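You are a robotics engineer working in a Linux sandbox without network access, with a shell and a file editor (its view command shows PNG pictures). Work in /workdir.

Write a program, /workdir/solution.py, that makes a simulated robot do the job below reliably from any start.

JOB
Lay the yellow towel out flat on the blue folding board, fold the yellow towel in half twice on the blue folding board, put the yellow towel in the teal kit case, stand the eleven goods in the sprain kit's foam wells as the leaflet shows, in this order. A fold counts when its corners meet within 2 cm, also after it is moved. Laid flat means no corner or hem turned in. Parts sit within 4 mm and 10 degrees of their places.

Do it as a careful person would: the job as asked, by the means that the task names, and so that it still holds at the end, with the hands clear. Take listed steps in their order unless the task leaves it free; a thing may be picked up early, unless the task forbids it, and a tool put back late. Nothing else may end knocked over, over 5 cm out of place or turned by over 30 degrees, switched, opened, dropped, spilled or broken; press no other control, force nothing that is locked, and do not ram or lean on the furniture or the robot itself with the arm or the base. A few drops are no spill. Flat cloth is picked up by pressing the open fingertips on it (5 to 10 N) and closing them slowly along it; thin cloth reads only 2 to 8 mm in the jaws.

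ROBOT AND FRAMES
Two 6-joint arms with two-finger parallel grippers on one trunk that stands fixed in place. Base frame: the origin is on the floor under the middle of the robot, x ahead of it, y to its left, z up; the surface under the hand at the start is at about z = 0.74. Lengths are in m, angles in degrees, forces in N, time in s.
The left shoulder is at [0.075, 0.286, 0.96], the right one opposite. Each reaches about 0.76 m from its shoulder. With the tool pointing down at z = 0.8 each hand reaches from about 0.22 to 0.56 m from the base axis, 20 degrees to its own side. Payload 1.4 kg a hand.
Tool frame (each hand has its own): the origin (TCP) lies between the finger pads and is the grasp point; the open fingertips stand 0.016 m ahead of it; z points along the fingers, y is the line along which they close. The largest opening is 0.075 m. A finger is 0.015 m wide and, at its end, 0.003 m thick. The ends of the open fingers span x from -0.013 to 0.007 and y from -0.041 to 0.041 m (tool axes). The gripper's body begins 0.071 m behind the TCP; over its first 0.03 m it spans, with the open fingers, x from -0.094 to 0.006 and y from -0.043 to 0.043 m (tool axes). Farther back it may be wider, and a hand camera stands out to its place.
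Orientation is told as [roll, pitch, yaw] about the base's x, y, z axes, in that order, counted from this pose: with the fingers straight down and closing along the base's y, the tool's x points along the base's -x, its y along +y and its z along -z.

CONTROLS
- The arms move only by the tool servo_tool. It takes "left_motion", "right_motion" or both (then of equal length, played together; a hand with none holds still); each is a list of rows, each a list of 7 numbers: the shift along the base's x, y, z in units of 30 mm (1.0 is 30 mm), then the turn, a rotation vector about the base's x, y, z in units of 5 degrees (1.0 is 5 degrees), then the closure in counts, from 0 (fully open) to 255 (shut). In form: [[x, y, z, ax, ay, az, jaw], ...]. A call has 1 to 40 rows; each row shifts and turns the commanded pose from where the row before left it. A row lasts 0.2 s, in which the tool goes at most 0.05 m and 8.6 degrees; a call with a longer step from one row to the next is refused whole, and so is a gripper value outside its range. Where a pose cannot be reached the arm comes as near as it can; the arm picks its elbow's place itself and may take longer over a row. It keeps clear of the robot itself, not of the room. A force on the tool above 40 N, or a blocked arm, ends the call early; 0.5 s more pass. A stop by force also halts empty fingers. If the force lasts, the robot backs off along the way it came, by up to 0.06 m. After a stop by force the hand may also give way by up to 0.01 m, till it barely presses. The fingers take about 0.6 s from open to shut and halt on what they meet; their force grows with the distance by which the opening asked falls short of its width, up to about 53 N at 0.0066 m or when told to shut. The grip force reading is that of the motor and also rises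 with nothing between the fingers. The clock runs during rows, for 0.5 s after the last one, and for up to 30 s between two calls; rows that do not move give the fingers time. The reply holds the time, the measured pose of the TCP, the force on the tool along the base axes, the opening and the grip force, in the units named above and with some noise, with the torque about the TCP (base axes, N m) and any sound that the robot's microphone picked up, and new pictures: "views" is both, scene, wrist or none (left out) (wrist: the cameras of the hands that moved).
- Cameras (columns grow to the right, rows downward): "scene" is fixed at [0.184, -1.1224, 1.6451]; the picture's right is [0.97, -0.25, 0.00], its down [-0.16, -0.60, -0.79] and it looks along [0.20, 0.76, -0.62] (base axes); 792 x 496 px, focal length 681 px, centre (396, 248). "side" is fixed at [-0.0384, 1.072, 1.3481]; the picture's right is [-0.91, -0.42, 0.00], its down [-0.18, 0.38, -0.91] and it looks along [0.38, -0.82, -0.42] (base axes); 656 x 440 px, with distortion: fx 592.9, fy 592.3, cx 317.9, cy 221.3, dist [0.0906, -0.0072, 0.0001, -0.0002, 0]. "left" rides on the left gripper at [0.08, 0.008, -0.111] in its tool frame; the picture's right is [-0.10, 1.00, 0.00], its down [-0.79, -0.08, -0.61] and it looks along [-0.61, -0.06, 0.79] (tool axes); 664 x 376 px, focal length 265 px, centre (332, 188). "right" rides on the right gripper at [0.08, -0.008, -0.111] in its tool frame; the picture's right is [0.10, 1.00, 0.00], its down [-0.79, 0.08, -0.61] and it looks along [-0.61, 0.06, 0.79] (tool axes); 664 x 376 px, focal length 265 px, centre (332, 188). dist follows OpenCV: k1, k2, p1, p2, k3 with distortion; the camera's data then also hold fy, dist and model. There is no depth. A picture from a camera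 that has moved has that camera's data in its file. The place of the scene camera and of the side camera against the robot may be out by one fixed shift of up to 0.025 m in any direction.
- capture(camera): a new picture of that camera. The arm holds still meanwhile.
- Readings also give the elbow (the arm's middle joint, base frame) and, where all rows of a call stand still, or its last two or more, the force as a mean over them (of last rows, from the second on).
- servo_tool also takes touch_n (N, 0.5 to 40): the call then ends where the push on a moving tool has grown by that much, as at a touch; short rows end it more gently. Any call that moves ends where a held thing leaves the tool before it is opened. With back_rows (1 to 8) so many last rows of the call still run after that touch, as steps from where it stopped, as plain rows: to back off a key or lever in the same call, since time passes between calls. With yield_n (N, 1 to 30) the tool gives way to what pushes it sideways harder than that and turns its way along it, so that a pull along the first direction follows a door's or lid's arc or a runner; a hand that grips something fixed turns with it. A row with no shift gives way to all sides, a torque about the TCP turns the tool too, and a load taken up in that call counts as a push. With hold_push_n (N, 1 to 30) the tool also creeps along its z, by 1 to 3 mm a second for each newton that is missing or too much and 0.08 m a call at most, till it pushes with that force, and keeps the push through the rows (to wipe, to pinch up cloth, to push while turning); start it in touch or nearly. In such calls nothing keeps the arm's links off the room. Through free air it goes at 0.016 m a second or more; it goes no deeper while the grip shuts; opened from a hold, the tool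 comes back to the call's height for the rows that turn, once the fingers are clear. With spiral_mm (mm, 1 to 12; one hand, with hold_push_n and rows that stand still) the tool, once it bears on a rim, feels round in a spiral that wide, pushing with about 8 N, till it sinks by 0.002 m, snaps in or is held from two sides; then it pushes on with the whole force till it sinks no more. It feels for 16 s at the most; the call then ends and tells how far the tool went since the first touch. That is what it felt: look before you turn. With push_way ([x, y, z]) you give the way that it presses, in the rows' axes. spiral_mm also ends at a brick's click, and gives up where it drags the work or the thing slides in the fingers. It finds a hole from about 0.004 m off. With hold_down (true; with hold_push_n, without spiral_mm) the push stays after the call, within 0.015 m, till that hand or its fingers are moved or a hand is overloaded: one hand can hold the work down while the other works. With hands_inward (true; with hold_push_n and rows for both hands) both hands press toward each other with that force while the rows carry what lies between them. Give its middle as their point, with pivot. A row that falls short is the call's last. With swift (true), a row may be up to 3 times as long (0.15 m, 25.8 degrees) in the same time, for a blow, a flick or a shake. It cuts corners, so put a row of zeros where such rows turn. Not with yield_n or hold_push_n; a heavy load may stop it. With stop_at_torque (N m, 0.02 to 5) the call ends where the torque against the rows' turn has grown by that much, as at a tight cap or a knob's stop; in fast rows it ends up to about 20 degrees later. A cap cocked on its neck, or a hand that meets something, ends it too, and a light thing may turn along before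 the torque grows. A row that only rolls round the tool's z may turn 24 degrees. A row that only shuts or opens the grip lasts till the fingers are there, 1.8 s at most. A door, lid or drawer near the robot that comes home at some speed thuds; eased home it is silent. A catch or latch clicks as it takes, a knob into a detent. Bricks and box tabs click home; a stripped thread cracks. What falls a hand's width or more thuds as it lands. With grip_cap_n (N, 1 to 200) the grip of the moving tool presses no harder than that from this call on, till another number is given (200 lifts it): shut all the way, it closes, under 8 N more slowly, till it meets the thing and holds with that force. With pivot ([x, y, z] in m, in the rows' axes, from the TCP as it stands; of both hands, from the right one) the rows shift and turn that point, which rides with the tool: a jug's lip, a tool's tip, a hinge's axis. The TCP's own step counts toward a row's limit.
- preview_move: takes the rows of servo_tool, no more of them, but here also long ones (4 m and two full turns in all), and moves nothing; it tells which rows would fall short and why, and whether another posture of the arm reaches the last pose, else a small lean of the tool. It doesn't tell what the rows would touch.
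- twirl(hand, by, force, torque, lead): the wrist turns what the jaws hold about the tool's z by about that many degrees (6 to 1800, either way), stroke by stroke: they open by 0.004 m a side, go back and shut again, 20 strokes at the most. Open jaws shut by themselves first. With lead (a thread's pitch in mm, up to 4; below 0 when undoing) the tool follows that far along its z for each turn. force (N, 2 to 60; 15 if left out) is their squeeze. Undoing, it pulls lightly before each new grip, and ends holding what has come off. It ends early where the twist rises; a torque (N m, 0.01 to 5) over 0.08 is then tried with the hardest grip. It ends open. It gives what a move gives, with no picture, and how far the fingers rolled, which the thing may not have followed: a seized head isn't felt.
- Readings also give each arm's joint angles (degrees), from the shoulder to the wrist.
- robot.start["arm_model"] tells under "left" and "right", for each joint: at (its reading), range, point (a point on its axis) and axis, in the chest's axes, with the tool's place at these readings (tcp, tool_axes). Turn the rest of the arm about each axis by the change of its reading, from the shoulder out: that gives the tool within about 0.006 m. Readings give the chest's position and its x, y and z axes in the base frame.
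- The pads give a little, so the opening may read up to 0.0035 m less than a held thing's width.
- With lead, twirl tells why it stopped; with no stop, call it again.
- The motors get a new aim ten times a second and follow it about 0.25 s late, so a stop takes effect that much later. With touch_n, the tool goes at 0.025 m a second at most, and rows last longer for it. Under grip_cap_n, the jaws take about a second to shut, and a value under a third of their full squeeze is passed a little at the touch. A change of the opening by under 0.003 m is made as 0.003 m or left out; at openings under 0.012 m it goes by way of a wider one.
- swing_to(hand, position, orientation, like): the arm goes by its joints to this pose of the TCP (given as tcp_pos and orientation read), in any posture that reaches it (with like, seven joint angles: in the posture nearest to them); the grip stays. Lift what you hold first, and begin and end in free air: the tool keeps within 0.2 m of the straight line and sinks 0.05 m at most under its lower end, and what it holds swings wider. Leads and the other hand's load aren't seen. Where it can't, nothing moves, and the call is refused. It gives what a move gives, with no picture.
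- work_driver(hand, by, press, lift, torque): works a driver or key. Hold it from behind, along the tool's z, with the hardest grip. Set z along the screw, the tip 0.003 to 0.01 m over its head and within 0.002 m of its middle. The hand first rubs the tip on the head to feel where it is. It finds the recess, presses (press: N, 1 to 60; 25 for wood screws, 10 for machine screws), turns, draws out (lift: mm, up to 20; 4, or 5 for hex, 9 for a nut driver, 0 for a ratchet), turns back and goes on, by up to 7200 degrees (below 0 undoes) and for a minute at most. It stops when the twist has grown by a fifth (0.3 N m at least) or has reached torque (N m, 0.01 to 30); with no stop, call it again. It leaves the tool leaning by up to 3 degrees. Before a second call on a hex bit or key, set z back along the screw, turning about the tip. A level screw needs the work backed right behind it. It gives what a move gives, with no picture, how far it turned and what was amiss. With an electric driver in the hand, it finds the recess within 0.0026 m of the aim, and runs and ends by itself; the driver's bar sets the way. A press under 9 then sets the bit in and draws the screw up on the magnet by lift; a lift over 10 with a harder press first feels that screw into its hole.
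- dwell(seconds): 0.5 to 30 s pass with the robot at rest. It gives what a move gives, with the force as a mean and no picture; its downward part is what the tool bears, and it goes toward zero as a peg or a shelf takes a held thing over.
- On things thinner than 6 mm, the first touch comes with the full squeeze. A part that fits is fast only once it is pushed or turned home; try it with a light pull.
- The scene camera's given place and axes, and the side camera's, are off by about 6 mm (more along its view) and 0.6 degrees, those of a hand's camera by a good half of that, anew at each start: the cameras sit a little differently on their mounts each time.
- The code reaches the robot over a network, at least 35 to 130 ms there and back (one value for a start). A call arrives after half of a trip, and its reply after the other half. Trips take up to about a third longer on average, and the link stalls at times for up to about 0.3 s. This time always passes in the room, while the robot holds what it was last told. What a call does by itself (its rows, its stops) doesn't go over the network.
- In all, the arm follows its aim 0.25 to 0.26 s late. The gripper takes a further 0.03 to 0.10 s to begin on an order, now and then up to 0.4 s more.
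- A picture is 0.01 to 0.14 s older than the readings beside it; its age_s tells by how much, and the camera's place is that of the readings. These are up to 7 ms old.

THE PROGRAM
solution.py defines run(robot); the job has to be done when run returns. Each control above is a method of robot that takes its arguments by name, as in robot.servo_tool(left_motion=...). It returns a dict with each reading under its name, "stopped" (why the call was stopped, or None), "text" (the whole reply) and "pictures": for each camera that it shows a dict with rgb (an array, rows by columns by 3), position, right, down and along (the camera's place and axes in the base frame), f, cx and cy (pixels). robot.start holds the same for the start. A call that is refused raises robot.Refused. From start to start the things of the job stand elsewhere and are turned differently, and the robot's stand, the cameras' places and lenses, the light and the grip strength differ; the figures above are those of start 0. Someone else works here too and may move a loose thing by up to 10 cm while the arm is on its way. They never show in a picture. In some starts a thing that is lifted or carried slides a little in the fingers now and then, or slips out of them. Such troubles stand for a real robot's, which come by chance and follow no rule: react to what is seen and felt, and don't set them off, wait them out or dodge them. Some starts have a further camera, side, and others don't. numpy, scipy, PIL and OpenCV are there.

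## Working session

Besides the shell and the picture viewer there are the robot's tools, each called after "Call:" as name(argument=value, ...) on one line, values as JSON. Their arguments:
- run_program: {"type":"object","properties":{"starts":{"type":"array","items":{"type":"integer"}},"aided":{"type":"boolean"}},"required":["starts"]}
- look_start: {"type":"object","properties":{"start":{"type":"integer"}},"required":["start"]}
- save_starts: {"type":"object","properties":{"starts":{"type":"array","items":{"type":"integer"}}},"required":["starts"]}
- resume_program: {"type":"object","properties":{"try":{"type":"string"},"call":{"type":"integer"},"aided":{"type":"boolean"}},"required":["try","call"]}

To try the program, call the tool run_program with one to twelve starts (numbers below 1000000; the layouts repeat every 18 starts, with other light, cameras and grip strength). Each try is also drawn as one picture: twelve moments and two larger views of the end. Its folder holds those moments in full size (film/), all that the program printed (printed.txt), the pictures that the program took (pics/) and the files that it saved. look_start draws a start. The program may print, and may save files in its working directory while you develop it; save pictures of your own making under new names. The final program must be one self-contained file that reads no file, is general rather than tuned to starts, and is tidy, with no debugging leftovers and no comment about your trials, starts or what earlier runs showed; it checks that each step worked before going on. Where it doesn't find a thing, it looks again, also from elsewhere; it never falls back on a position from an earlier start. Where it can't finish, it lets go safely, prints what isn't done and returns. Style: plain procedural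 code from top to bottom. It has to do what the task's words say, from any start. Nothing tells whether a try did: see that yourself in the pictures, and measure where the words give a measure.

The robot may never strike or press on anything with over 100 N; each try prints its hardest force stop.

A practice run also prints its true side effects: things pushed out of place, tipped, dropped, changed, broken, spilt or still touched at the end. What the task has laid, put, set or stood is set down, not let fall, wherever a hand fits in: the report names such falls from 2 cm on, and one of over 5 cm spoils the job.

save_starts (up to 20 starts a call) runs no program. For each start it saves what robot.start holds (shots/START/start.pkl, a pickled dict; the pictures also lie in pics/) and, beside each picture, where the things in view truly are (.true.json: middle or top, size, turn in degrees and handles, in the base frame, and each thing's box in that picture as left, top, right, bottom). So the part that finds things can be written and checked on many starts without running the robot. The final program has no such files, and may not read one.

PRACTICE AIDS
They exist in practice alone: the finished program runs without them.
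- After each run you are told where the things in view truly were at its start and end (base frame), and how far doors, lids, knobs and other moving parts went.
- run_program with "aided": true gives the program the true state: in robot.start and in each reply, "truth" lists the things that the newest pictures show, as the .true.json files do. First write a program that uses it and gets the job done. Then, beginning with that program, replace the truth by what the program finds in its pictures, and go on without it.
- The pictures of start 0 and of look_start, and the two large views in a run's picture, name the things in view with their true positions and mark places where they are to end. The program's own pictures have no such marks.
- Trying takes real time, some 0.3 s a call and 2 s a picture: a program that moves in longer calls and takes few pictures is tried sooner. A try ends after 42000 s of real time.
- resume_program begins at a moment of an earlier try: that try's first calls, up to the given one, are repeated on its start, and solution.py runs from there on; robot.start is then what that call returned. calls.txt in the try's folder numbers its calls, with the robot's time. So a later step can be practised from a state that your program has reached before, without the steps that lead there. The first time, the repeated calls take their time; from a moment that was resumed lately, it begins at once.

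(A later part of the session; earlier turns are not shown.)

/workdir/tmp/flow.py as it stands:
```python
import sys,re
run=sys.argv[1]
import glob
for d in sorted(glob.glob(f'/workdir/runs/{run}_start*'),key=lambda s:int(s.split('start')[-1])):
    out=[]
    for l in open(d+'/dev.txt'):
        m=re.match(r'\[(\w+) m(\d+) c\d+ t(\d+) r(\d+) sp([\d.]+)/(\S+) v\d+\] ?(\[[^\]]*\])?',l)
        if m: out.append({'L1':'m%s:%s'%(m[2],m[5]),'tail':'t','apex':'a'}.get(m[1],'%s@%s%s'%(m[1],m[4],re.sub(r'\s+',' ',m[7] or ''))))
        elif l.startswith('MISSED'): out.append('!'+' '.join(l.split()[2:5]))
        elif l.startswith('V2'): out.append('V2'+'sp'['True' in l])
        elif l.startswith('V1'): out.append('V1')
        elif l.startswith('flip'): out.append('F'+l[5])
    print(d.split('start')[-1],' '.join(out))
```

Call:
run_program(starts=[12,31,14,15,16,17,19,24,23,27,28,29], aided=true)

```text
start 12: the program ran to its end; ended at 1077 s after 474 calls; force stops 0; side effects: none; picture: runs/026_start12/film.png
truly, at the start (base frame, m): yellow towel middle [0.428, 0.218, 0.764], its own corners [[0.422, 0.302, 0.749], [0.379, 0.187, 0.749], [0.433, 0.085, 0.76], [0.487, 0.279, 0.749]], 34% lying open; blue folding board top [0.405, 0.25, 0.746], turned -90.0 degrees; teal kit case top [0.353, -0.082, 0.744], turned -95.0 degrees; teal kit case middle [0.415, -0.088, 0.752], turned -95.0 degrees; beige crepe bandage middle [0.273, -0.335, 0.765], turned -30.0 degrees; beige crepe bandage middle [0.363, -0.347, 0.765], turned 2.0 degrees; blue spray can middle [0.586, -0.354, 0.785], turned 73.0 degrees; green balm jar middle [0.376, -0.271, 0.76], turned -166.0 degrees; white strapping roll middle [0.415, -0.428, 0.752], turned 14.0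 degrees; white strapping roll middle [0.439, -0.279, 0.752], turned -84.0 degrees; red plaster box middle [0.281, -0.455, 0.767], turned 29.0 degrees; pink saline vial middle [0.497, -0.301, 0.766], turned 160.0 degrees; pink saline vial middle [0.64, -0.319, 0.766], turned 159.0 degrees; pink saline vial middle [0.27, -0.277, 0.766], turned 96.0 degrees; pink saline vial middle [0.49, -0.256, 0.766], turned -85.0 degrees
truly, at the end (base frame, m): yellow towel middle [0.347, -0.08, 0.757], its own corners [[0.417, -0.016, 0.747], [0.413, -0.023, 0.765], [0.416, -0.009, 0.766], [0.421, -0.014, 0.752]], 26% lying open; teal kit case top [0.353, -0.082, 0.744], turned -95.0 degrees; teal kit case middle [0.415, -0.088, 0.752], turned -95.0 degrees; beige crepe bandage middle [0.551, -0.075, 0.769], turned -42.0 degrees; beige crepe bandage middle [0.557, -0.022, 0.769], turned -3.0 degrees; blue spray can middle [0.548, -0.128, 0.789], turned 67.0 degrees; green balm jar middle [0.543, -0.181, 0.764], turned -172.0 degrees; white strapping roll middle [0.498, -0.017, 0.756], turned 7.0 degrees; white strapping roll middle [0.494, -0.069, 0.756], turned -89.0 degrees; red plaster box middle [0.489, -0.114, 0.771], turned 84.0 degrees; pink saline vial middle [0.497, -0.185, 0.77], turned 156.0 degrees; pink saline vial middle [0.467, -0.182, 0.77], turned 162.0 degrees; pink saline vial middle [0.5, -0.153, 0.77], turned 90.0 degrees; pink saline vial middle [0.471, -0.151, 0.77], turned -90.0 degrees

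start 31: the program ran to its end; ended at 580 s after 252 calls; force stops 0; side effects: none; picture: runs/026_start31/film.png
truly, at the start (base frame, m): yellow towel middle [0.4, 0.268, 0.766], its own corners [[0.416, 0.35, 0.749], [0.349, 0.249, 0.748], [0.385, 0.146, 0.749], [0.476, 0.313, 0.75]], 37% lying open; blue folding board top [0.455, 0.25, 0.746], turned -90.0 degrees; teal kit case top [0.381, -0.102, 0.744], turned -87.0 degrees; teal kit case middle [0.443, -0.098, 0.752], turned -87.0 degrees; beige crepe bandage middle [0.428, -0.355, 0.765], turned 169.0 degrees; beige crepe bandage middle [0.336, -0.297, 0.765], turned -94.0 degrees; blue spray can middle [0.56, -0.351, 0.785], turned -151.0 degrees; green balm jar middle [0.295, -0.361, 0.76], turned -105.0 degrees; white strapping roll middle [0.42, -0.268, 0.752], turned -110.0 degrees; white strapping roll middle [0.518, -0.463, 0.752], turned -44.0 degrees; red plaster box middle [0.773, -0.393, 0.767], turned -15.0 degrees; pink saline vial middle [0.548, -0.252, 0.766], turned -74.0 degrees; pink saline vial middle [0.411, -0.426, 0.766], turned 146.0 degrees; pink saline vial middle [0.64, -0.323, 0.766], turned 37.0 degrees; pink saline vial middle [0.476, -0.298, 0.766], turned -127.0 degrees
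truly, at the end (base frame, m): yellow towel middle [0.383, -0.099, 0.757], its own corners [[0.451, -0.033, 0.762], [0.44, -0.034, 0.771], [0.452, -0.03, 0.747], [0.452, -0.034, 0.756]], 25% lying open; blue folding board top [0.455, 0.25, 0.746], turned -90.0 degrees; teal kit case top [0.381, -0.102, 0.744], turned -87.0 degrees; teal kit case middle [0.443, -0.098, 0.752], turned -87.0 degrees; beige crepe bandage middle [0.576, -0.066, 0.769], turned 172.0 degrees; beige crepe bandage middle [0.574, -0.013, 0.769], turned -122.0 degrees; blue spray can middle [0.578, -0.118, 0.789], turned -147.0 degrees; green balm jar middle [0.583, -0.171, 0.764], turned -141.0 degrees; white strapping roll middle [0.518, -0.066, 0.756], turned -107.0 degrees; white strapping roll middle [0.513, -0.015, 0.756], turned -34.0 degrees; red plaster box middle [0.773, -0.393, 0.767], turned -15.0 degrees; pink saline vial middle [0.548, -0.252, 0.766], turned -74.0 degrees; pink saline vial middle [0.411, -0.426, 0.766], turned 146.0 degrees; pink saline vial middle [0.64, -0.323, 0.766], turned 37.0 degrees; pink saline vial middle [0.476, -0.298, 0.766], turned -127.0 degrees
   call 233 stopped: stopped in row 40 (right hand): the arm was blocked; the commanded pose is now the measured one
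Not done: standing the goods in their wells (there is no way to take the box).

start 14: the program ran to its end; ended at 760 s after 377 calls; force stops 0; side effects: none; picture: runs/026_start14/film.png
truly, at the start (base frame, m): yellow towel middle [0.513, 0.331, 0.762], its own corners [[0.508, 0.418, 0.749], [0.456, 0.305, 0.749], [0.606, 0.186, 0.749], [0.596, 0.384, 0.749]], 47% lying open; blue folding board top [0.455, 0.3, 0.746], turned -90.0 degrees; teal kit case top [0.396, -0.038, 0.744], turned -100.0 degrees; teal kit case middle [0.458, -0.049, 0.752], turned -100.0 degrees; beige crepe bandage middle [0.277, -0.23, 0.765], turned -90.0 degrees; beige crepe bandage middle [0.544, -0.308, 0.765], turned 160.0 degrees; blue spray can middle [0.62, -0.284, 0.785], turned -47.0 degrees; green balm jar middle [0.439, -0.439, 0.76], turned 28.0 degrees; white strapping roll middle [0.468, -0.23, 0.752], turned -80.0 degrees; white strapping roll middle [0.325, -0.32, 0.752], turned -125.0 degrees; red plaster box middle [0.531, -0.378, 0.767], turned 97.0 degrees; pink saline vial middle [0.553, -0.232, 0.766], turned 160.0 degrees; pink saline vial middle [0.364, -0.221, 0.766], turned -22.0 degrees; pink saline vial middle [0.415, -0.216, 0.766], turned -179.0 degrees; pink saline vial middle [0.476, -0.292, 0.766], turned 101.0 degrees
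truly, at the end (base frame, m): yellow towel middle [0.393, -0.031, 0.758], its own corners [[0.468, 0.024, 0.763], [0.452, 0.019, 0.771], [0.473, 0.035, 0.747], [0.468, 0.025, 0.757]], 25% lying open; blue folding board top [0.455, 0.3, 0.746], turned -90.0 degrees; teal kit case top [0.397, -0.038, 0.744], turned -100.0 degrees; teal kit case middle [0.458, -0.049, 0.752], turned -100.0 degrees; beige crepe bandage middle [0.604, 0.004, 0.769], turned -129.0 degrees; beige crepe bandage middle [0.596, -0.048, 0.769], turned 149.0 degrees; blue spray can middle [0.586, -0.1, 0.789], turned -27.0 degrees; green balm jar middle [0.578, -0.152, 0.764], turned 17.0 degrees; white strapping roll middle [0.538, -0.038, 0.756], turned -52.0 degrees; white strapping roll middle [0.545, 0.017, 0.756], turned -133.0 degrees; red plaster box middle [0.529, -0.081, 0.771], turned 80.0 degrees; pink saline vial middle [0.503, -0.147, 0.77], turned 150.0 degrees; pink saline vial middle [0.532, -0.15, 0.77], turned -31.0 degrees; pink saline vial middle [0.509, -0.117, 0.77], turned 171.0 degrees; pink saline vial middle [0.539, -0.12, 0.77], turned 91.0 degrees
   call 15 stopped: stopped in row 6 (left hand): the held thing left the tool; the commanded pose is now the measured one

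start 15: the program ran to its end; ended at 1160 s after 506 calls; force stops 0; side effects: none; picture: runs/026_start15/film.png
truly, at the start (base frame, m): yellow towel middle [0.308, 0.282, 0.765], its own corners [[0.291, 0.38, 0.749], [0.263, 0.255, 0.749], [0.355, 0.172, 0.763], [0.352, 0.377, 0.749]], 36% lying open; blue folding board top [0.355, 0.3, 0.746], turned -90.0 degrees; teal kit case top [0.306, -0.038, 0.744], turned -89.0 degrees; teal kit case middle [0.369, -0.037, 0.752], turned -89.0 degrees; beige crepe bandage middle [0.45, -0.248, 0.765], turned 81.0 degrees; beige crepe bandage middle [0.236, -0.427, 0.765], turned 3.0 degrees; blue spray can middle [0.673, -0.307, 0.785], turned 80.0 degrees; green balm jar middle [0.31, -0.366, 0.76], turned 15.0 degrees; white strapping roll middle [0.593, -0.328, 0.752], turned -39.0 degrees; white strapping roll middle [0.31, -0.287, 0.752], turned 47.0 degrees; red plaster box middle [0.568, -0.234, 0.767], turned -89.0 degrees; pink saline vial middle [0.398, -0.203, 0.766], turned -97.0 degrees; pink saline vial middle [0.467, -0.367, 0.766], turned 115.0 degrees; pink saline vial middle [0.373, -0.437, 0.766], turned 175.0 degrees; pink saline vial middle [0.187, -0.257, 0.766], turned -180.0 degrees; leaflet middle [0.694, 0.048, 0.873], turned -82.0 degrees
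truly, at the end (base frame, m): yellow towel middle [0.305, -0.039, 0.757], its own corners [[0.367, 0.027, 0.764], [0.362, 0.021, 0.747], [0.374, 0.024, 0.752], [0.378, 0.041, 0.758]], 28% lying open; blue folding board top [0.355, 0.3, 0.746], turned -90.0 degrees; teal kit case top [0.306, -0.038, 0.744], turned -89.0 degrees; teal kit case middle [0.369, -0.037, 0.752], turned -89.0 degrees; beige crepe bandage middle [0.501, 0.044, 0.769], turned 83.0 degrees; beige crepe bandage middle [0.502, -0.009, 0.769], turned 24.0 degrees; blue spray can middle [0.505, -0.062, 0.789], turned 82.0 degrees; green balm jar middle [0.505, -0.113, 0.764], turned 16.0 degrees; white strapping roll middle [0.446, -0.011, 0.756], turned -73.0 degrees; white strapping roll middle [0.445, 0.043, 0.756], turned 51.0 degrees; red plaster box middle [0.445, -0.054, 0.771], turned -90.0 degrees; pink saline vial middle [0.461, -0.091, 0.77], turned -96.0 degrees; pink saline vial middle [0.462, -0.123, 0.77], turned 116.0 degrees; pink saline vial middle [0.431, -0.094, 0.77], turned 175.0 degrees; pink saline vial middle [0.431, -0.125, 0.77], turned -178.0 degrees
   call 52 stopped: stopped in row 5 (left hand): the held thing left the tool; the commanded pose is now the measured one

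start 16: the program ran to its end; ended at 891 s after 409 calls; force stops 0; side effects: none; picture: runs/026_start16/film.png
truly, at the start (base frame, m): yellow towel middle [0.397, 0.237, 0.763], its own corners [[0.407, 0.323, 0.749], [0.342, 0.221, 0.749], [0.408, 0.085, 0.749], [0.474, 0.287, 0.75]], 42% lying open; blue folding board top [0.405, 0.25, 0.746], turned -90.0 degrees; teal kit case top [0.325, -0.089, 0.744], turned -92.0 degrees; teal kit case middle [0.388, -0.091, 0.752], turned -92.0 degrees; beige crepe bandage middle [0.426, -0.268, 0.765], turned -81.0 degrees; beige crepe bandage middle [0.485, -0.353, 0.765], turned -47.0 degrees; blue spray can middle [0.642, -0.359, 0.785], turned 17.0 degrees; green balm jar middle [0.577, -0.416, 0.76], turned 86.0 degrees; white strapping roll middle [0.413, -0.35, 0.752], turned -8.0 degrees; white strapping roll middle [0.289, -0.347, 0.752], turned 167.0 degrees; red plaster box middle [0.545, -0.248, 0.767], turned -96.0 degrees; pink saline vial middle [0.282, -0.282, 0.766], turned -154.0 degrees; pink saline vial middle [0.616, -0.149, 0.766], turned 131.0 degrees; pink saline vial middle [0.349, -0.273, 0.766], turned 45.0 degrees; pink saline vial middle [0.617, -0.281, 0.766], turned 70.0 degrees
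truly, at the end (base frame, m): yellow towel middle [0.315, -0.083, 0.757], its own corners [[0.392, -0.006, 0.756], [0.378, -0.019, 0.764], [0.38, -0.029, 0.747], [0.388, -0.027, 0.751]], 27% lying open; blue folding board top [0.405, 0.25, 0.746], turned -90.0 degrees; teal kit case top [0.326, -0.089, 0.744], turned -92.0 degrees; teal kit case middle [0.388, -0.091, 0.752], turned -92.0 degrees; beige crepe bandage middle [0.525, -0.07, 0.769], turned -84.0 degrees; beige crepe bandage middle [0.526, -0.017, 0.769], turned -49.0 degrees; blue spray can middle [0.523, -0.122, 0.789], turned 23.0 degrees; green balm jar middle [0.522, -0.174, 0.764], turned 91.0 degrees; white strapping roll middle [0.468, -0.014, 0.756], turned -9.0 degrees; white strapping roll middle [0.464, -0.068, 0.756], turned 179.0 degrees; red plaster box middle [0.465, -0.112, 0.771], turned -92.0 degrees; pink saline vial middle [0.476, -0.183, 0.77], turned -156.0 degrees; pink saline vial middle [0.446, -0.182, 0.77], turned 123.0 degrees; pink saline vial middle [0.478, -0.15, 0.77], turned 43.0 degrees; pink saline vial middle [0.447, -0.151, 0.77], turned 68.0 degrees

start 17: the program ran to its end; ended at 886 s after 413 calls; force stops 0; side effects: none; picture: runs/026_start17/film.png
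truly, at the start (base frame, m): yellow towel middle [0.34, 0.33, 0.766], its own corners [[0.332, 0.404, 0.749], [0.307, 0.3, 0.749], [0.39, 0.175, 0.749], [0.413, 0.412, 0.75]], 38% lying open; blue folding board top [0.405, 0.35, 0.746], turned -90.0 degrees; teal kit case top [0.341, -0.005, 0.744], turned -89.0 degrees; teal kit case middle [0.404, -0.004, 0.752], turned -89.0 degrees; beige crepe bandage middle [0.228, -0.195, 0.765], turned 74.0 degrees; beige crepe bandage middle [0.303, -0.193, 0.765], turned -131.0 degrees; blue spray can middle [0.564, -0.184, 0.785], turned 8.0 degrees; green balm jar middle [0.534, -0.273, 0.76], turned 87.0 degrees; white strapping roll middle [0.671, -0.23, 0.752], turned -92.0 degrees; white strapping roll middle [0.422, -0.177, 0.752], turned -133.0 degrees; red plaster box middle [0.428, -0.256, 0.767], turned 80.0 degrees; pink saline vial middle [0.313, -0.285, 0.766], turned -39.0 degrees; pink saline vial middle [0.593, -0.305, 0.766], turned 1.0 degrees; pink saline vial middle [0.613, -0.059, 0.766], turned 134.0 degrees; pink saline vial middle [0.353, -0.295, 0.766], turned -141.0 degrees
truly, at the end (base frame, m): yellow towel middle [0.335, 0.01, 0.758], its own corners [[0.388, 0.078, 0.764], [0.405, 0.092, 0.756], [0.417, 0.067, 0.747], [0.4, 0.068, 0.747]], 27% lying open; blue folding board top [0.405, 0.35, 0.746], turned -90.0 degrees; teal kit case top [0.341, -0.005, 0.744], turned -89.0 degrees; teal kit case middle [0.404, -0.004, 0.752], turned -89.0 degrees; beige crepe bandage middle [0.538, 0.023, 0.769], turned 13.0 degrees; beige crepe bandage middle [0.537, 0.076, 0.769], turned -136.0 degrees; blue spray can middle [0.54, -0.031, 0.789], turned 8.0 degrees; green balm jar middle [0.54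, -0.083, 0.764], turned 86.0 degrees; white strapping roll middle [0.479, 0.023, 0.756], turned -47.0 degrees; white strapping roll middle [0.478, 0.076, 0.756], turned -133.0 degrees; red plaster box middle [0.481, -0.022, 0.771], turned 91.0 degrees; pink saline vial middle [0.496, -0.09, 0.77], turned -37.0 degrees; pink saline vial middle [0.466, -0.062, 0.77], turned 2.0 degrees; pink saline vial middle [0.466, -0.092, 0.77], turned 90.0 degrees; pink saline vial middle [0.495, -0.061, 0.77], turned -139.0 degrees

start 19: the program ran to its end; ended at 771 s after 366 calls; force stops 0; side effects: none; picture: runs/026_start19/film.png
truly, at the start (base frame, m): yellow towel middle [0.399, 0.265, 0.766], its own corners [[0.364, 0.347, 0.749], [0.363, 0.227, 0.75], [0.472, 0.271, 0.754], [0.417, 0.357, 0.749]], 38% lying open; blue folding board top [0.405, 0.25, 0.746], turned -90.0 degrees; teal kit case top [0.328, -0.118, 0.744], turned -83.0 degrees; teal kit case middle [0.39, -0.111, 0.752], turned -83.0 degrees; beige crepe bandage middle [0.376, -0.329, 0.765], turned 164.0 degrees; beige crepe bandage middle [0.446, -0.394, 0.765], turned -107.0 degrees; blue spray can middle [0.242, -0.299, 0.785], turned 178.0 degrees; green balm jar middle [0.326, -0.433, 0.76], turned 59.0 degrees; white strapping roll middle [0.495, -0.287, 0.752], turned 64.0 degrees; white strapping roll middle [0.246, -0.373, 0.752], turned -144.0 degrees; red plaster box middle [0.629, -0.352, 0.767], turned 67.0 degrees; pink saline vial middle [0.619, -0.125, 0.766], turned -108.0 degrees; pink saline vial middle [0.704, -0.347, 0.766], turned -109.0 degrees; pink saline vial middle [0.548, -0.377, 0.766], turned 77.0 degrees; pink saline vial middle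 [0.604, -0.246, 0.766], turned -39.0 degrees
truly, at the end (base frame, m): yellow towel middle [0.323, -0.118, 0.758], its own corners [[0.376, -0.048, 0.747], [0.373, -0.043, 0.764], [0.381, -0.029, 0.762], [0.381, -0.046, 0.753]], 26% lying open; blue folding board top [0.405, 0.25, 0.746], turned -90.0 degrees; teal kit case top [0.328, -0.118, 0.744], turned -83.0 degrees; teal kit case middle [0.391, -0.111, 0.752], turned -83.0 degrees; beige crepe bandage middle [0.523, -0.07, 0.769], turned 170.0 degrees; beige crepe bandage middle [0.515, -0.016, 0.769], turned -100.0 degrees; blue spray can middle [0.529, -0.122, 0.789], turned -100.0 degrees; green balm jar middle [0.534, -0.175, 0.764], turned 65.0 degrees; white strapping roll middle [0.456, -0.023, 0.756], turned 93.0 degrees; white strapping roll middle [0.462, -0.075, 0.756], turned -93.0 degrees; red plaster box middle [0.469, -0.121, 0.771], turned 97.0 degrees; pink saline vial middle [0.458, -0.162, 0.77], turned -116.0 degrees; pink saline vial middle [0.461, -0.192, 0.77], turned -85.0 degrees; pink saline vial middle [0.488, -0.158, 0.77], turned 151.0 degrees; pink saline vial middle [0.491, -0.188, 0.77], turned 50.0 degrees

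start 24: the program ran to its end; ended at 926 s after 422 calls; force stops 0; side effects: none; picture: runs/026_start24/film.png
truly, at the start (base frame, m): yellow towel middle [0.496, 0.319, 0.767], its own corners [[0.468, 0.394, 0.749], [0.47, 0.284, 0.749], [0.556, 0.2, 0.796], [0.539, 0.406, 0.749]], 37% lying open; blue folding board top [0.455, 0.3, 0.746], turned -90.0 degrees; teal kit case top [0.424, -0.032, 0.744], turned -90.0 degrees; teal kit case middle [0.487, -0.032, 0.752], turned -90.0 degrees; beige crepe bandage middle [0.486, -0.387, 0.765], turned 67.0 degrees; beige crepe bandage middle [0.61, -0.195, 0.765], turned -18.0 degrees; blue spray can middle [0.571, -0.401, 0.785], turned -25.0 degrees; green balm jar middle [0.379, -0.392, 0.76], turned 169.0 degrees; white strapping roll middle [0.435, -0.207, 0.752], turned -123.0 degrees; white strapping roll middle [0.338, -0.23, 0.752], turned -73.0 degrees; red plaster box middle [0.603, -0.313, 0.767], turned 149.0 degrees; pink saline vial middle [0.314, -0.359, 0.766], turned 30.0 degrees; pink saline vial middle [0.506, -0.25, 0.766], turned -140.0 degrees; pink saline vial middle [0.53, -0.301, 0.766], turned -74.0 degrees; pink saline vial middle [0.427, -0.281, 0.766], turned 111.0 degrees
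truly, at the end (base frame, m): yellow towel middle [0.418, -0.029, 0.757], its own corners [[0.497, 0.037, 0.753], [0.486, 0.037, 0.748], [0.482, 0.029, 0.765], [0.486, 0.044, 0.759]], 26% lying open; blue folding board top [0.455, 0.3, 0.746], turned -90.0 degrees; teal kit case top [0.424, -0.033, 0.744], turned -90.0 degrees; teal kit case middle [0.487, -0.032, 0.752], turned -90.0 degrees; beige crepe bandage middle [0.62, 0.048, 0.769], turned 66.0 degrees; beige crepe bandage middle [0.621, -0.006, 0.769], turned 19.0 degrees; blue spray can middle [0.622, -0.06, 0.789], turned -25.0 degrees; green balm jar middle [0.621, -0.11, 0.764], turned 169.0 degrees; white strapping roll middle [0.563, -0.006, 0.756], turned -123.0 degrees; white strapping roll middle [0.56, 0.049, 0.756], turned -68.0 degrees; red plaster box middle [0.562, -0.05, 0.771], turned 91.0 degrees; pink saline vial middle [0.548, -0.121, 0.77], turned 7.0 degrees; pink saline vial middle [0.548, -0.09, 0.77], turned -142.0 degrees; pink saline vial middle [0.578, -0.12, 0.77], turned -75.0 degrees; pink saline vial middle [0.579, -0.089, 0.77], turned 111.0 degrees

start 23: the program ran to its end; ended at 1091 s after 489 calls; force stops 0; side effects: none; picture: runs/026_start23/film.png
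truly, at the start (base frame, m): yellow towel middle [0.378, 0.231, 0.763], its own corners [[0.373, 0.321, 0.749], [0.329, 0.204, 0.749], [0.368, 0.112, 0.772], [0.458, 0.285, 0.749]], 34% lying open; blue folding board top [0.405, 0.2, 0.746], turned -90.0 degrees; teal kit case top [0.312, -0.127, 0.744], turned -90.0 degrees; teal kit case middle [0.375, -0.127, 0.752], turned -90.0 degrees; beige crepe bandage middle [0.223, -0.321, 0.765], turned 98.0 degrees; beige crepe bandage middle [0.442, -0.366, 0.765], turned -90.0 degrees; blue spray can middle [0.548, -0.344, 0.785], turned -57.0 degrees; green balm jar middle [0.308, -0.521, 0.76], turned 176.0 degrees; white strapping roll middle [0.318, -0.329, 0.752], turned -147.0 degrees; white strapping roll middle [0.393, -0.298, 0.752], turned -165.0 degrees; red plaster box middle [0.549, -0.423, 0.767], turned -6.0 degrees; pink saline vial middle [0.255, -0.459, 0.766], turned -81.0 degrees; pink saline vial middle [0.497, -0.354, 0.766], turned 143.0 degrees; pink saline vial middle [0.583, -0.271, 0.766], turned -25.0 degrees; pink saline vial middle [0.632, -0.263, 0.766], turned 38.0 degrees
truly, at the end (base frame, m): yellow towel middle [0.31, -0.116, 0.757], its own corners [[0.377, -0.049, 0.747], [0.379, -0.057, 0.767], [0.378, -0.047, 0.766], [0.375, -0.046, 0.756]], 25% lying open; blue folding board top [0.405, 0.2, 0.746], turned -90.0 degrees; teal kit case top [0.312, -0.127, 0.744], turned -90.0 degrees; teal kit case middle [0.375, -0.127, 0.752], turned -90.0 degrees; beige crepe bandage middle [0.51, -0.1, 0.769], turned -28.0 degrees; beige crepe bandage middle [0.51, -0.049, 0.769], turned -90.0 degrees; blue spray can middle [0.511, -0.155, 0.789], turned -57.0 degrees; green balm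 jar middle [0.509, -0.207, 0.764], turned 176.0 degrees; white strapping roll middle [0.451, -0.046, 0.756], turned -118.0 degrees; white strapping roll middle [0.452, -0.102, 0.756], turned -142.0 degrees; red plaster box middle [0.45, -0.145, 0.771], turned 90.0 degrees; pink saline vial middle [0.467, -0.185, 0.77], turned -35.0 degrees; pink saline vial middle [0.465, -0.214, 0.77], turned 143.0 degrees; pink saline vial middle [0.436, -0.185, 0.77], turned -24.0 degrees; pink saline vial middle [0.435, -0.216, 0.77], turned 38.0 degrees

start 27: the program ran to its end; ended at 863 s after 382 calls; force stops 0; side effects: none; picture: runs/026_start27/film.png
truly, at the start (base frame, m): yellow towel middle [0.484, 0.253, 0.764], its own corners [[0.482, 0.336, 0.749], [0.431, 0.223, 0.749], [0.489, 0.122, 0.753], [0.547, 0.31, 0.749]], 35% lying open; blue folding board top [0.455, 0.3, 0.746], turned -90.0 degrees; teal kit case top [0.365, -0.081, 0.744], turned -89.0 degrees; teal kit case middle [0.427, -0.08, 0.752], turned -89.0 degrees; beige crepe bandage middle [0.284, -0.276, 0.765], turned -137.0 degrees; beige crepe bandage middle [0.505, -0.276, 0.765], turned -102.0 degrees; blue spray can middle [0.666, -0.255, 0.785], turned 173.0 degrees; green balm jar middle [0.397, -0.31, 0.76], turned 124.0 degrees; white strapping roll middle [0.585, -0.311, 0.752], turned 12.0 degrees; white strapping roll middle [0.593, -0.402, 0.752], turned 104.0 degrees; red plaster box middle [0.724, -0.347, 0.767], turned -92.0 degrees; pink saline vial middle [0.688, -0.06, 0.766], turned -113.0 degrees; pink saline vial middle [0.564, -0.257, 0.766], turned 85.0 degrees; pink saline vial middle [0.656, -0.126, 0.766], turned 51.0 degrees; pink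 saline vial middle [0.526, -0.397, 0.766], turned -16.0 degrees
truly, at the end (base frame, m): yellow towel middle [0.36, -0.079, 0.757], its own corners [[0.427, -0.024, 0.77], [0.43, -0.009, 0.761], [0.441, -0.016, 0.752], [0.431, -0.015, 0.747]], 27% lying open; blue folding board top [0.455, 0.3, 0.746], turned -90.0 degrees; teal kit case top [0.365, -0.081, 0.744], turned -89.0 degrees; teal kit case middle [0.427, -0.08, 0.752], turned -89.0 degrees; beige crepe bandage middle [0.563, -0.054, 0.769], turned -144.0 degrees; beige crepe bandage middle [0.562, 0.001, 0.769], turned -105.0 degrees; blue spray can middle [0.564, -0.106, 0.789], turned 172.0 degrees; green balm jar middle [0.563, -0.156, 0.764], turned 124.0 degrees; white strapping roll middle [0.501, 0.001, 0.756], turned 29.0 degrees; white strapping roll middle [0.504, -0.054, 0.756], turned 78.0 degrees; red plaster box middle [0.504, -0.098, 0.771], turned -89.0 degrees; pink saline vial middle [0.49, -0.168, 0.77], turned -113.0 degrees; pink saline vial middle [0.518, -0.166, 0.77], turned 161.0 degrees; pink saline vial middle [0.489, -0.137, 0.77], turned 37.0 degrees; pink saline vial middle [0.518, -0.135, 0.77], turned 10.0 degrees

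start 28: the program ran to its end; ended at 1209 s after 555 calls; force stops 0; side effects: none; picture: runs/026_start28/film.png
truly, at the start (base frame, m): yellow towel middle [0.434, 0.375, 0.764], its own corners [[0.446, 0.458, 0.749], [0.378, 0.359, 0.748], [0.427, 0.231, 0.765], [0.513, 0.412, 0.75]], 40% lying open; blue folding board top [0.455, 0.35, 0.746], turned -90.0 degrees; teal kit case top [0.391, 0.009, 0.744], turned -92.0 degrees; teal kit case middle [0.453, 0.007, 0.752], turned -92.0 degrees; beige crepe bandage middle [0.329, -0.176, 0.765], turned -111.0 degrees; beige crepe bandage middle [0.737, -0.314, 0.765], turned -101.0 degrees; blue spray can middle [0.495, -0.386, 0.785], turned 24.0 degrees; green balm jar middle [0.537, -0.314, 0.76], turned -156.0 degrees; white strapping roll middle [0.42, -0.219, 0.752], turned -122.0 degrees; white strapping roll middle [0.343, -0.346, 0.752], turned 118.0 degrees; red plaster box middle [0.573, -0.155, 0.767], turned -109.0 degrees; pink saline vial middle [0.486, -0.174, 0.766], turned -161.0 degrees; pink saline vial middle [0.58, -0.253, 0.766], turned -77.0 degrees; pink saline vial middle [0.398, -0.281, 0.766], turned -13.0 degrees; pink saline vial middle [0.597, -0.301, 0.766], turned 36.0 degrees
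truly, at the end (base frame, m): yellow towel middle [0.386, 0.009, 0.758], its own corners [[0.458, 0.073, 0.747], [0.451, 0.072, 0.764], [0.456, 0.083, 0.762], [0.453, 0.068, 0.753]], 25% lying open; blue folding board top [0.455, 0.35, 0.746], turned -90.0 degrees; teal kit case top [0.39, 0.009, 0.744], turned -92.0 degrees; teal kit case middle [0.453, 0.007, 0.752], turned -92.0 degrees; beige crepe bandage middle [0.589, 0.081, 0.769], turned -121.0 degrees; beige crepe bandage middle [0.589, 0.027, 0.769], turned -104.0 degrees; blue spray can middle [0.587, -0.026, 0.789], turned 20.0 degrees; green balm jar middle [0.584, -0.078, 0.764], turned -53.0 degrees; white strapping roll middle [0.528, 0.03, 0.756], turned -124.0 degrees; white strapping roll middle [0.531, 0.082, 0.756], turned 114.0 degrees; red plaster box middle [0.529, -0.015, 0.771], turned -92.0 degrees; pink saline vial middle [0.511, -0.053, 0.77], turned -164.0 degrees; pink saline vial middle [0.541, -0.085, 0.77], turned -73.0 degrees; pink saline vial middle [0.542, -0.054, 0.77], turned -16.0 degrees; pink saline vial middle [0.511, -0.084, 0.77], turned 49.0 degrees
   call 75 stopped: stopped in row 26 (right hand): the held thing left the tool; the commanded pose is now the measured one

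start 29: the program ran to its end; ended at 693 s after 329 calls; force stops 0; side effects: none; picture: runs/026_start29/film.png
truly, at the start (base frame, m): yellow towel middle [0.378, 0.362, 0.763], its own corners [[0.383, 0.45, 0.749], [0.322, 0.344, 0.748], [0.375, 0.213, 0.773], [0.442, 0.389, 0.749]], 41% lying open; blue folding board top [0.355, 0.3, 0.746], turned -90.0 degrees; teal kit case top [0.261, -0.03, 0.744], turned -92.0 degrees; teal kit case middle [0.324, -0.032, 0.752], turned -92.0 degrees; beige crepe bandage middle [0.218, -0.318, 0.765], turned 152.0 degrees; beige crepe bandage middle [0.558, -0.207, 0.765], turned -103.0 degrees; blue spray can middle [0.54, -0.282, 0.785], turned -133.0 degrees; green balm jar middle [0.22, -0.401, 0.76], turned -111.0 degrees; white strapping roll middle [0.323, -0.216, 0.752], turned 178.0 degrees; white strapping roll middle [0.356, -0.347, 0.752], turned 10.0 degrees; red plaster box middle [0.404, -0.249, 0.767], turned 78.0 degrees; pink saline vial middle [0.274, -0.325, 0.766], turned 89.0 degrees; pink saline vial middle [0.556, -0.356, 0.766], turned -94.0 degrees; pink saline vial middle [0.424, -0.206, 0.766], turned 92.0 degrees; pink saline vial middle [0.482, -0.22, 0.766], turned 152.0 degrees
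truly, at the end (base frame, m): yellow towel middle [0.261, -0.032, 0.757], its own corners [[0.328, 0.038, 0.764], [0.323, 0.029, 0.769], [0.321, 0.042, 0.747], [0.326, 0.038, 0.758]], 25% lying open; blue folding board top [0.355, 0.3, 0.746], turned -90.0 degrees; teal kit case top [0.262, -0.03, 0.744], turned -92.0 degrees; teal kit case middle [0.324, -0.032, 0.752], turned -92.0 degrees; beige crepe bandage middle [0.461, -0.011, 0.769], turned 120.0 degrees; beige crepe bandage middle [0.463, 0.042, 0.769], turned -52.0 degrees; blue spray can middle [0.458, -0.065, 0.789], turned -135.0 degrees; green balm jar middle [0.457, -0.117, 0.764], turned -129.0 degrees; white strapping roll middle [0.402, 0.044, 0.756], turned 176.0 degrees; white strapping roll middle [0.4, -0.009, 0.756], turned 38.0 degrees; red plaster box middle [0.399, -0.054, 0.771], turned 88.0 degrees; pink saline vial middle [0.412, -0.123, 0.77], turned 87.0 degrees; pink saline vial middle [0.383, -0.092, 0.77], turned -97.0 degrees; pink saline vial middle [0.412, -0.091, 0.77], turned 90.0 degrees; pink saline vial middle [0.381, -0.123, 0.77], turned 151.0 degrees
```

```bash
cd /workdir; python tmp/flow.py 026; python tmp/p2.py runs/026; ls -l --time-style=full-iso runs/026_start*/dev.txt | cut -c30-
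```

```text
12 m1:0.33 t a m4:0.58 t a m7:0.52 t m9:0.49 t a m12:0.91 m13:1.02 F1 L2@67[ 9 300] F2 L4@71[ 6 14] bay@76[ 7 14]
14 m1:0.47 t a !is out of m4:0.44 t a m7:1.00 F1 L2@37[ 26 282] F2 L4@43[10 19] bay@48[10 26]
15 m1:0.36 t a m4:0.67 t a m7:1.00 F1 L2@40[ 23 288] t a m11:0.97 m12:0.92 m13:0.87 m14:1.03 F1 L2@74[ 13 301] F2 L4@77[11 25] bay@81[ 8 25]
16 m1:0.40 t a m4:1.01 m5:0.91 m6:0.96 m7:1.01 F1 L2@41[ 25 283] F2 L4@47[22 32] bay@52[10 26]
17 m1:0.37 t a m4:0.91 m5:0.99 m6:1.01 m7:1.01 F1 L2@41[ 19 282] F2 L4@45[23 34] bay@50[16 31]
19 m1:0.36 t a m4:0.99 m5:1.02 F1 L2@31[ 18 301] F2 L4@35[11 20] bay@41[ 5 20]
23 m1:0.32 t !hangs too short) m3:0.48 t a m6:1.01 F1 L2@28[ 17 287] t !hangs too short) m9:0.42 t a m12:0.41 t !hangs too short) m14:0.32 t a m17:1.00 F1 L2@74[ 18 303] F2 L4@78[6 9] bay@82[ 3 12]
24 m1:0.40 t a m4:0.97 F1 L2@27[ 17 281] t a m8:0.69 m9:1.01 m10:1.02 F1 L2@59[ 19 282] F2 L4@63[13 23] bay@68[ 9 17]
27 m1:0.33 t a m4:0.86 m5:0.97 m6:1.01 m7:1.02 F1 L2@40[ 18 284] F2 L4@45[12 19] bay@51[10 16]
28 m1:0.39 t !hangs too short) m3:0.50 t a m6:0.23 t !hangs too short) m8:0.36 t a m11:0.43 t a m14:1.00 F1 L2@69[ 16 305] F2 L4@73[12 21] bay@77[ 7 15]
29 m1:0.38 t a m4:0.99 F1 L2@22[ 18 283] F2 L4@27[ 7 15] bay@34[ 6 13]
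31 m1:0.36 t a m4:1.00 F1 L2@22[ 18 283] F2 L4@26[ 5 14] bay@32[ 3 13]
12 r goal(4,1) pinch(-5,-3) up(0,0) look(4,4) down(-3,1) err(9,3) rel(-5,1) TOP(8,4,2) | l goal(1,1) pinch(-3,2) up(2,-1) look(1,2) down(0,2) err(1,-1) rel(-11,1) TOP(3,3,5)
14 r goal(5,-2) pinch(0,-1) up(0,0) look(1,17) down(2,1) err(-1,-2) rel(-5,0) TOP(19,18,14) | l goal(-2,3) pinch(-6,6) up(0,0) look(0,1) down(4,-4) err(-3,4) rel(-7,5) TOP(0,7,18)
15 r goal(-2,3) pinch(-5,-4) up(0,0) look(4,24) down(3,3) err(1,4) rel(-6,0) TOP(16,16,14) | l goal(-3,9) pinch(0,1) up(1,0) look(-3,6) down(-1,1) err(-2,6) rel(-3,1) TOP(-2,12,19)
15 r goal(5,1) pinch(-2,-1) up(0,0) look(11,13) down(-4,5) err(14,-3) rel(-3,-3) TOP(11,6,15) | l goal(6,5) pinch(-7,2) up(0,0) look(4,3) down(4,0) err(0,3) rel(3,0) TOP(6,4,15)
16 r goal(2,3) pinch(-7,-2) up(0,-1) look(8,29) down(0,1) err(6,6) rel(0,0) TOP(23,9,12) | l goal(3,3) pinch(-4,2) up(1,0) look(1,2) down(1,-1) err(1,3) rel(0,0) TOP(6,4,19)
17 r goal(3,1) pinch(-1,-1) up(0,0) lookNone down(2,1) err(2,1) rel(-1,1) TOP(17,8,13) | l goal(2,3) pinch(-4,2) up(1,0) look(2,2) down(1,0) err(2,1) rel(-8,2) TOP(12,5,5)
19 r goal(4,0) pinch(-9,-4) up(0,0) look(4,2) down(3,6) err(1,-2) rel(-7,-4) TOP(17,6,7) | l goal(3,0) pinch(-5,0) up(1,0) look(3,-1) down(5,0) err(-1,-1) rel(0,0) TOP(3,3,15)
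23 r goal(0,1) pinch(-4,-4) up(0,0) look(-2,3) down(-1,0) err(1,5) rel(0,0) TOP(7,16,2) | l goal(-4,1) pinch(0,0) up(0,0) look(-1,0) down(2,-1) err(-4,1) rel(-1,0) TOP(-8,10,8)
23 r goal(-1,1) pinch(-7,-5) up(0,0) look(-1,1) down(-4,0) err(6,7) rel(1,1) TOP(9,16,-1) | l goal(-2,3) pinch(0,2) up(1,0) look(-3,0) down(7,0) err(-10,1) rel(0,0) TOP(-4,8,15)
24 r goal(-3,0) pinch(-5,-8) up(0,0) look(-3,18) down(5,9) err(-7,-1) rel(-7,-8) TOP(8,15,17) | l goal(-1,3) pinch(-9,10) up(0,-1) look(1,1) down(2,0) err(-1,1) rel(0,0) TOP(-2,10,19)
24 r goal(5,0) pinch(-3,-1) up(0,0) look(6,26) down(-2,-1) err(9,2) rel(-1,2) TOP(17,9,8) | l goal(5,4) pinch(-3,1) up(1,-1) look(4,5) down(-1,-2) err(5,6) rel(3,4) TOP(7,8,6)
27 r goal(7,1) pinch(-7,-5) up(0,0) look(9,12) down(-1,1) err(11,5) rel(0,-1) TOP(13,13,10) | l goal(8,3) pinch(-3,-1) up(2,-1) look(6,1) down(-7,0) err(14,2) rel(7,1) TOP(4,6,7)
28 r goal(3,-1) pinch(-1,-2) up(0,0) look(3,23) down(0,4) err(3,-3) rel(-1,-4) TOP(12,10,6) | l goal(-1,0) pinch(0,2) up(0,0) look(1,2) down(4,1) err(-4,0) rel(-1,0) TOP(-2,10,12)
29 r goal(0,5) pinch(-5,-3) up(0,0) look(2,19) down(2,4) err(0,5) rel(-8,-3) TOP(14,11,14) | l goal(0,5) pinch(-4,4) up(0,0) look(-3,3) down(4,-2) err(-5,4) rel(0,1) TOP(0,5,16)
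31 r goal(-2,2) pinch(-2,-3) up(0,0) look(1,14) down(1,0) err(0,5) rel(-5,-1) TOP(13,13,12) | l goal(-3,0) pinch(0,0) up(1,0) look(-1,2) down(10,-1) err(-12,3) rel(-6,2) TOP(-1,6,15)
 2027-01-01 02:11:14.469057768 +0000 runs/026_start12/dev.txt
 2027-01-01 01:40:46.005139883 +0000 runs/026_start14/dev.txt
 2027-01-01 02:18:11.649039033 +0000 runs/026_start15/dev.txt
 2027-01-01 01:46:10.981972533 +0000 runs/026_start16/dev.txt
 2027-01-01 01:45:05.401128233 +0000 runs/026_start17/dev.txt
 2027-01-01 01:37:28.581148749 +0000 runs/026_start19/dev.txt
 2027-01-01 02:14:22.694275115 +0000 runs/026_start23/dev.txt
 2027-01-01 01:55:56.991545392 +0000 runs/026_start24/dev.txt
 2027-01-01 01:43:51.949131532 +0000 runs/026_start27/dev.txt
 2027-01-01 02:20:49.661031937 +0000 runs/026_start28/dev.txt
 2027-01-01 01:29:01.389171526 +0000 runs/026_start29/dev.txt
 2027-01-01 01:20:47.153383676 +0000 runs/026_start31/dev.txt
```

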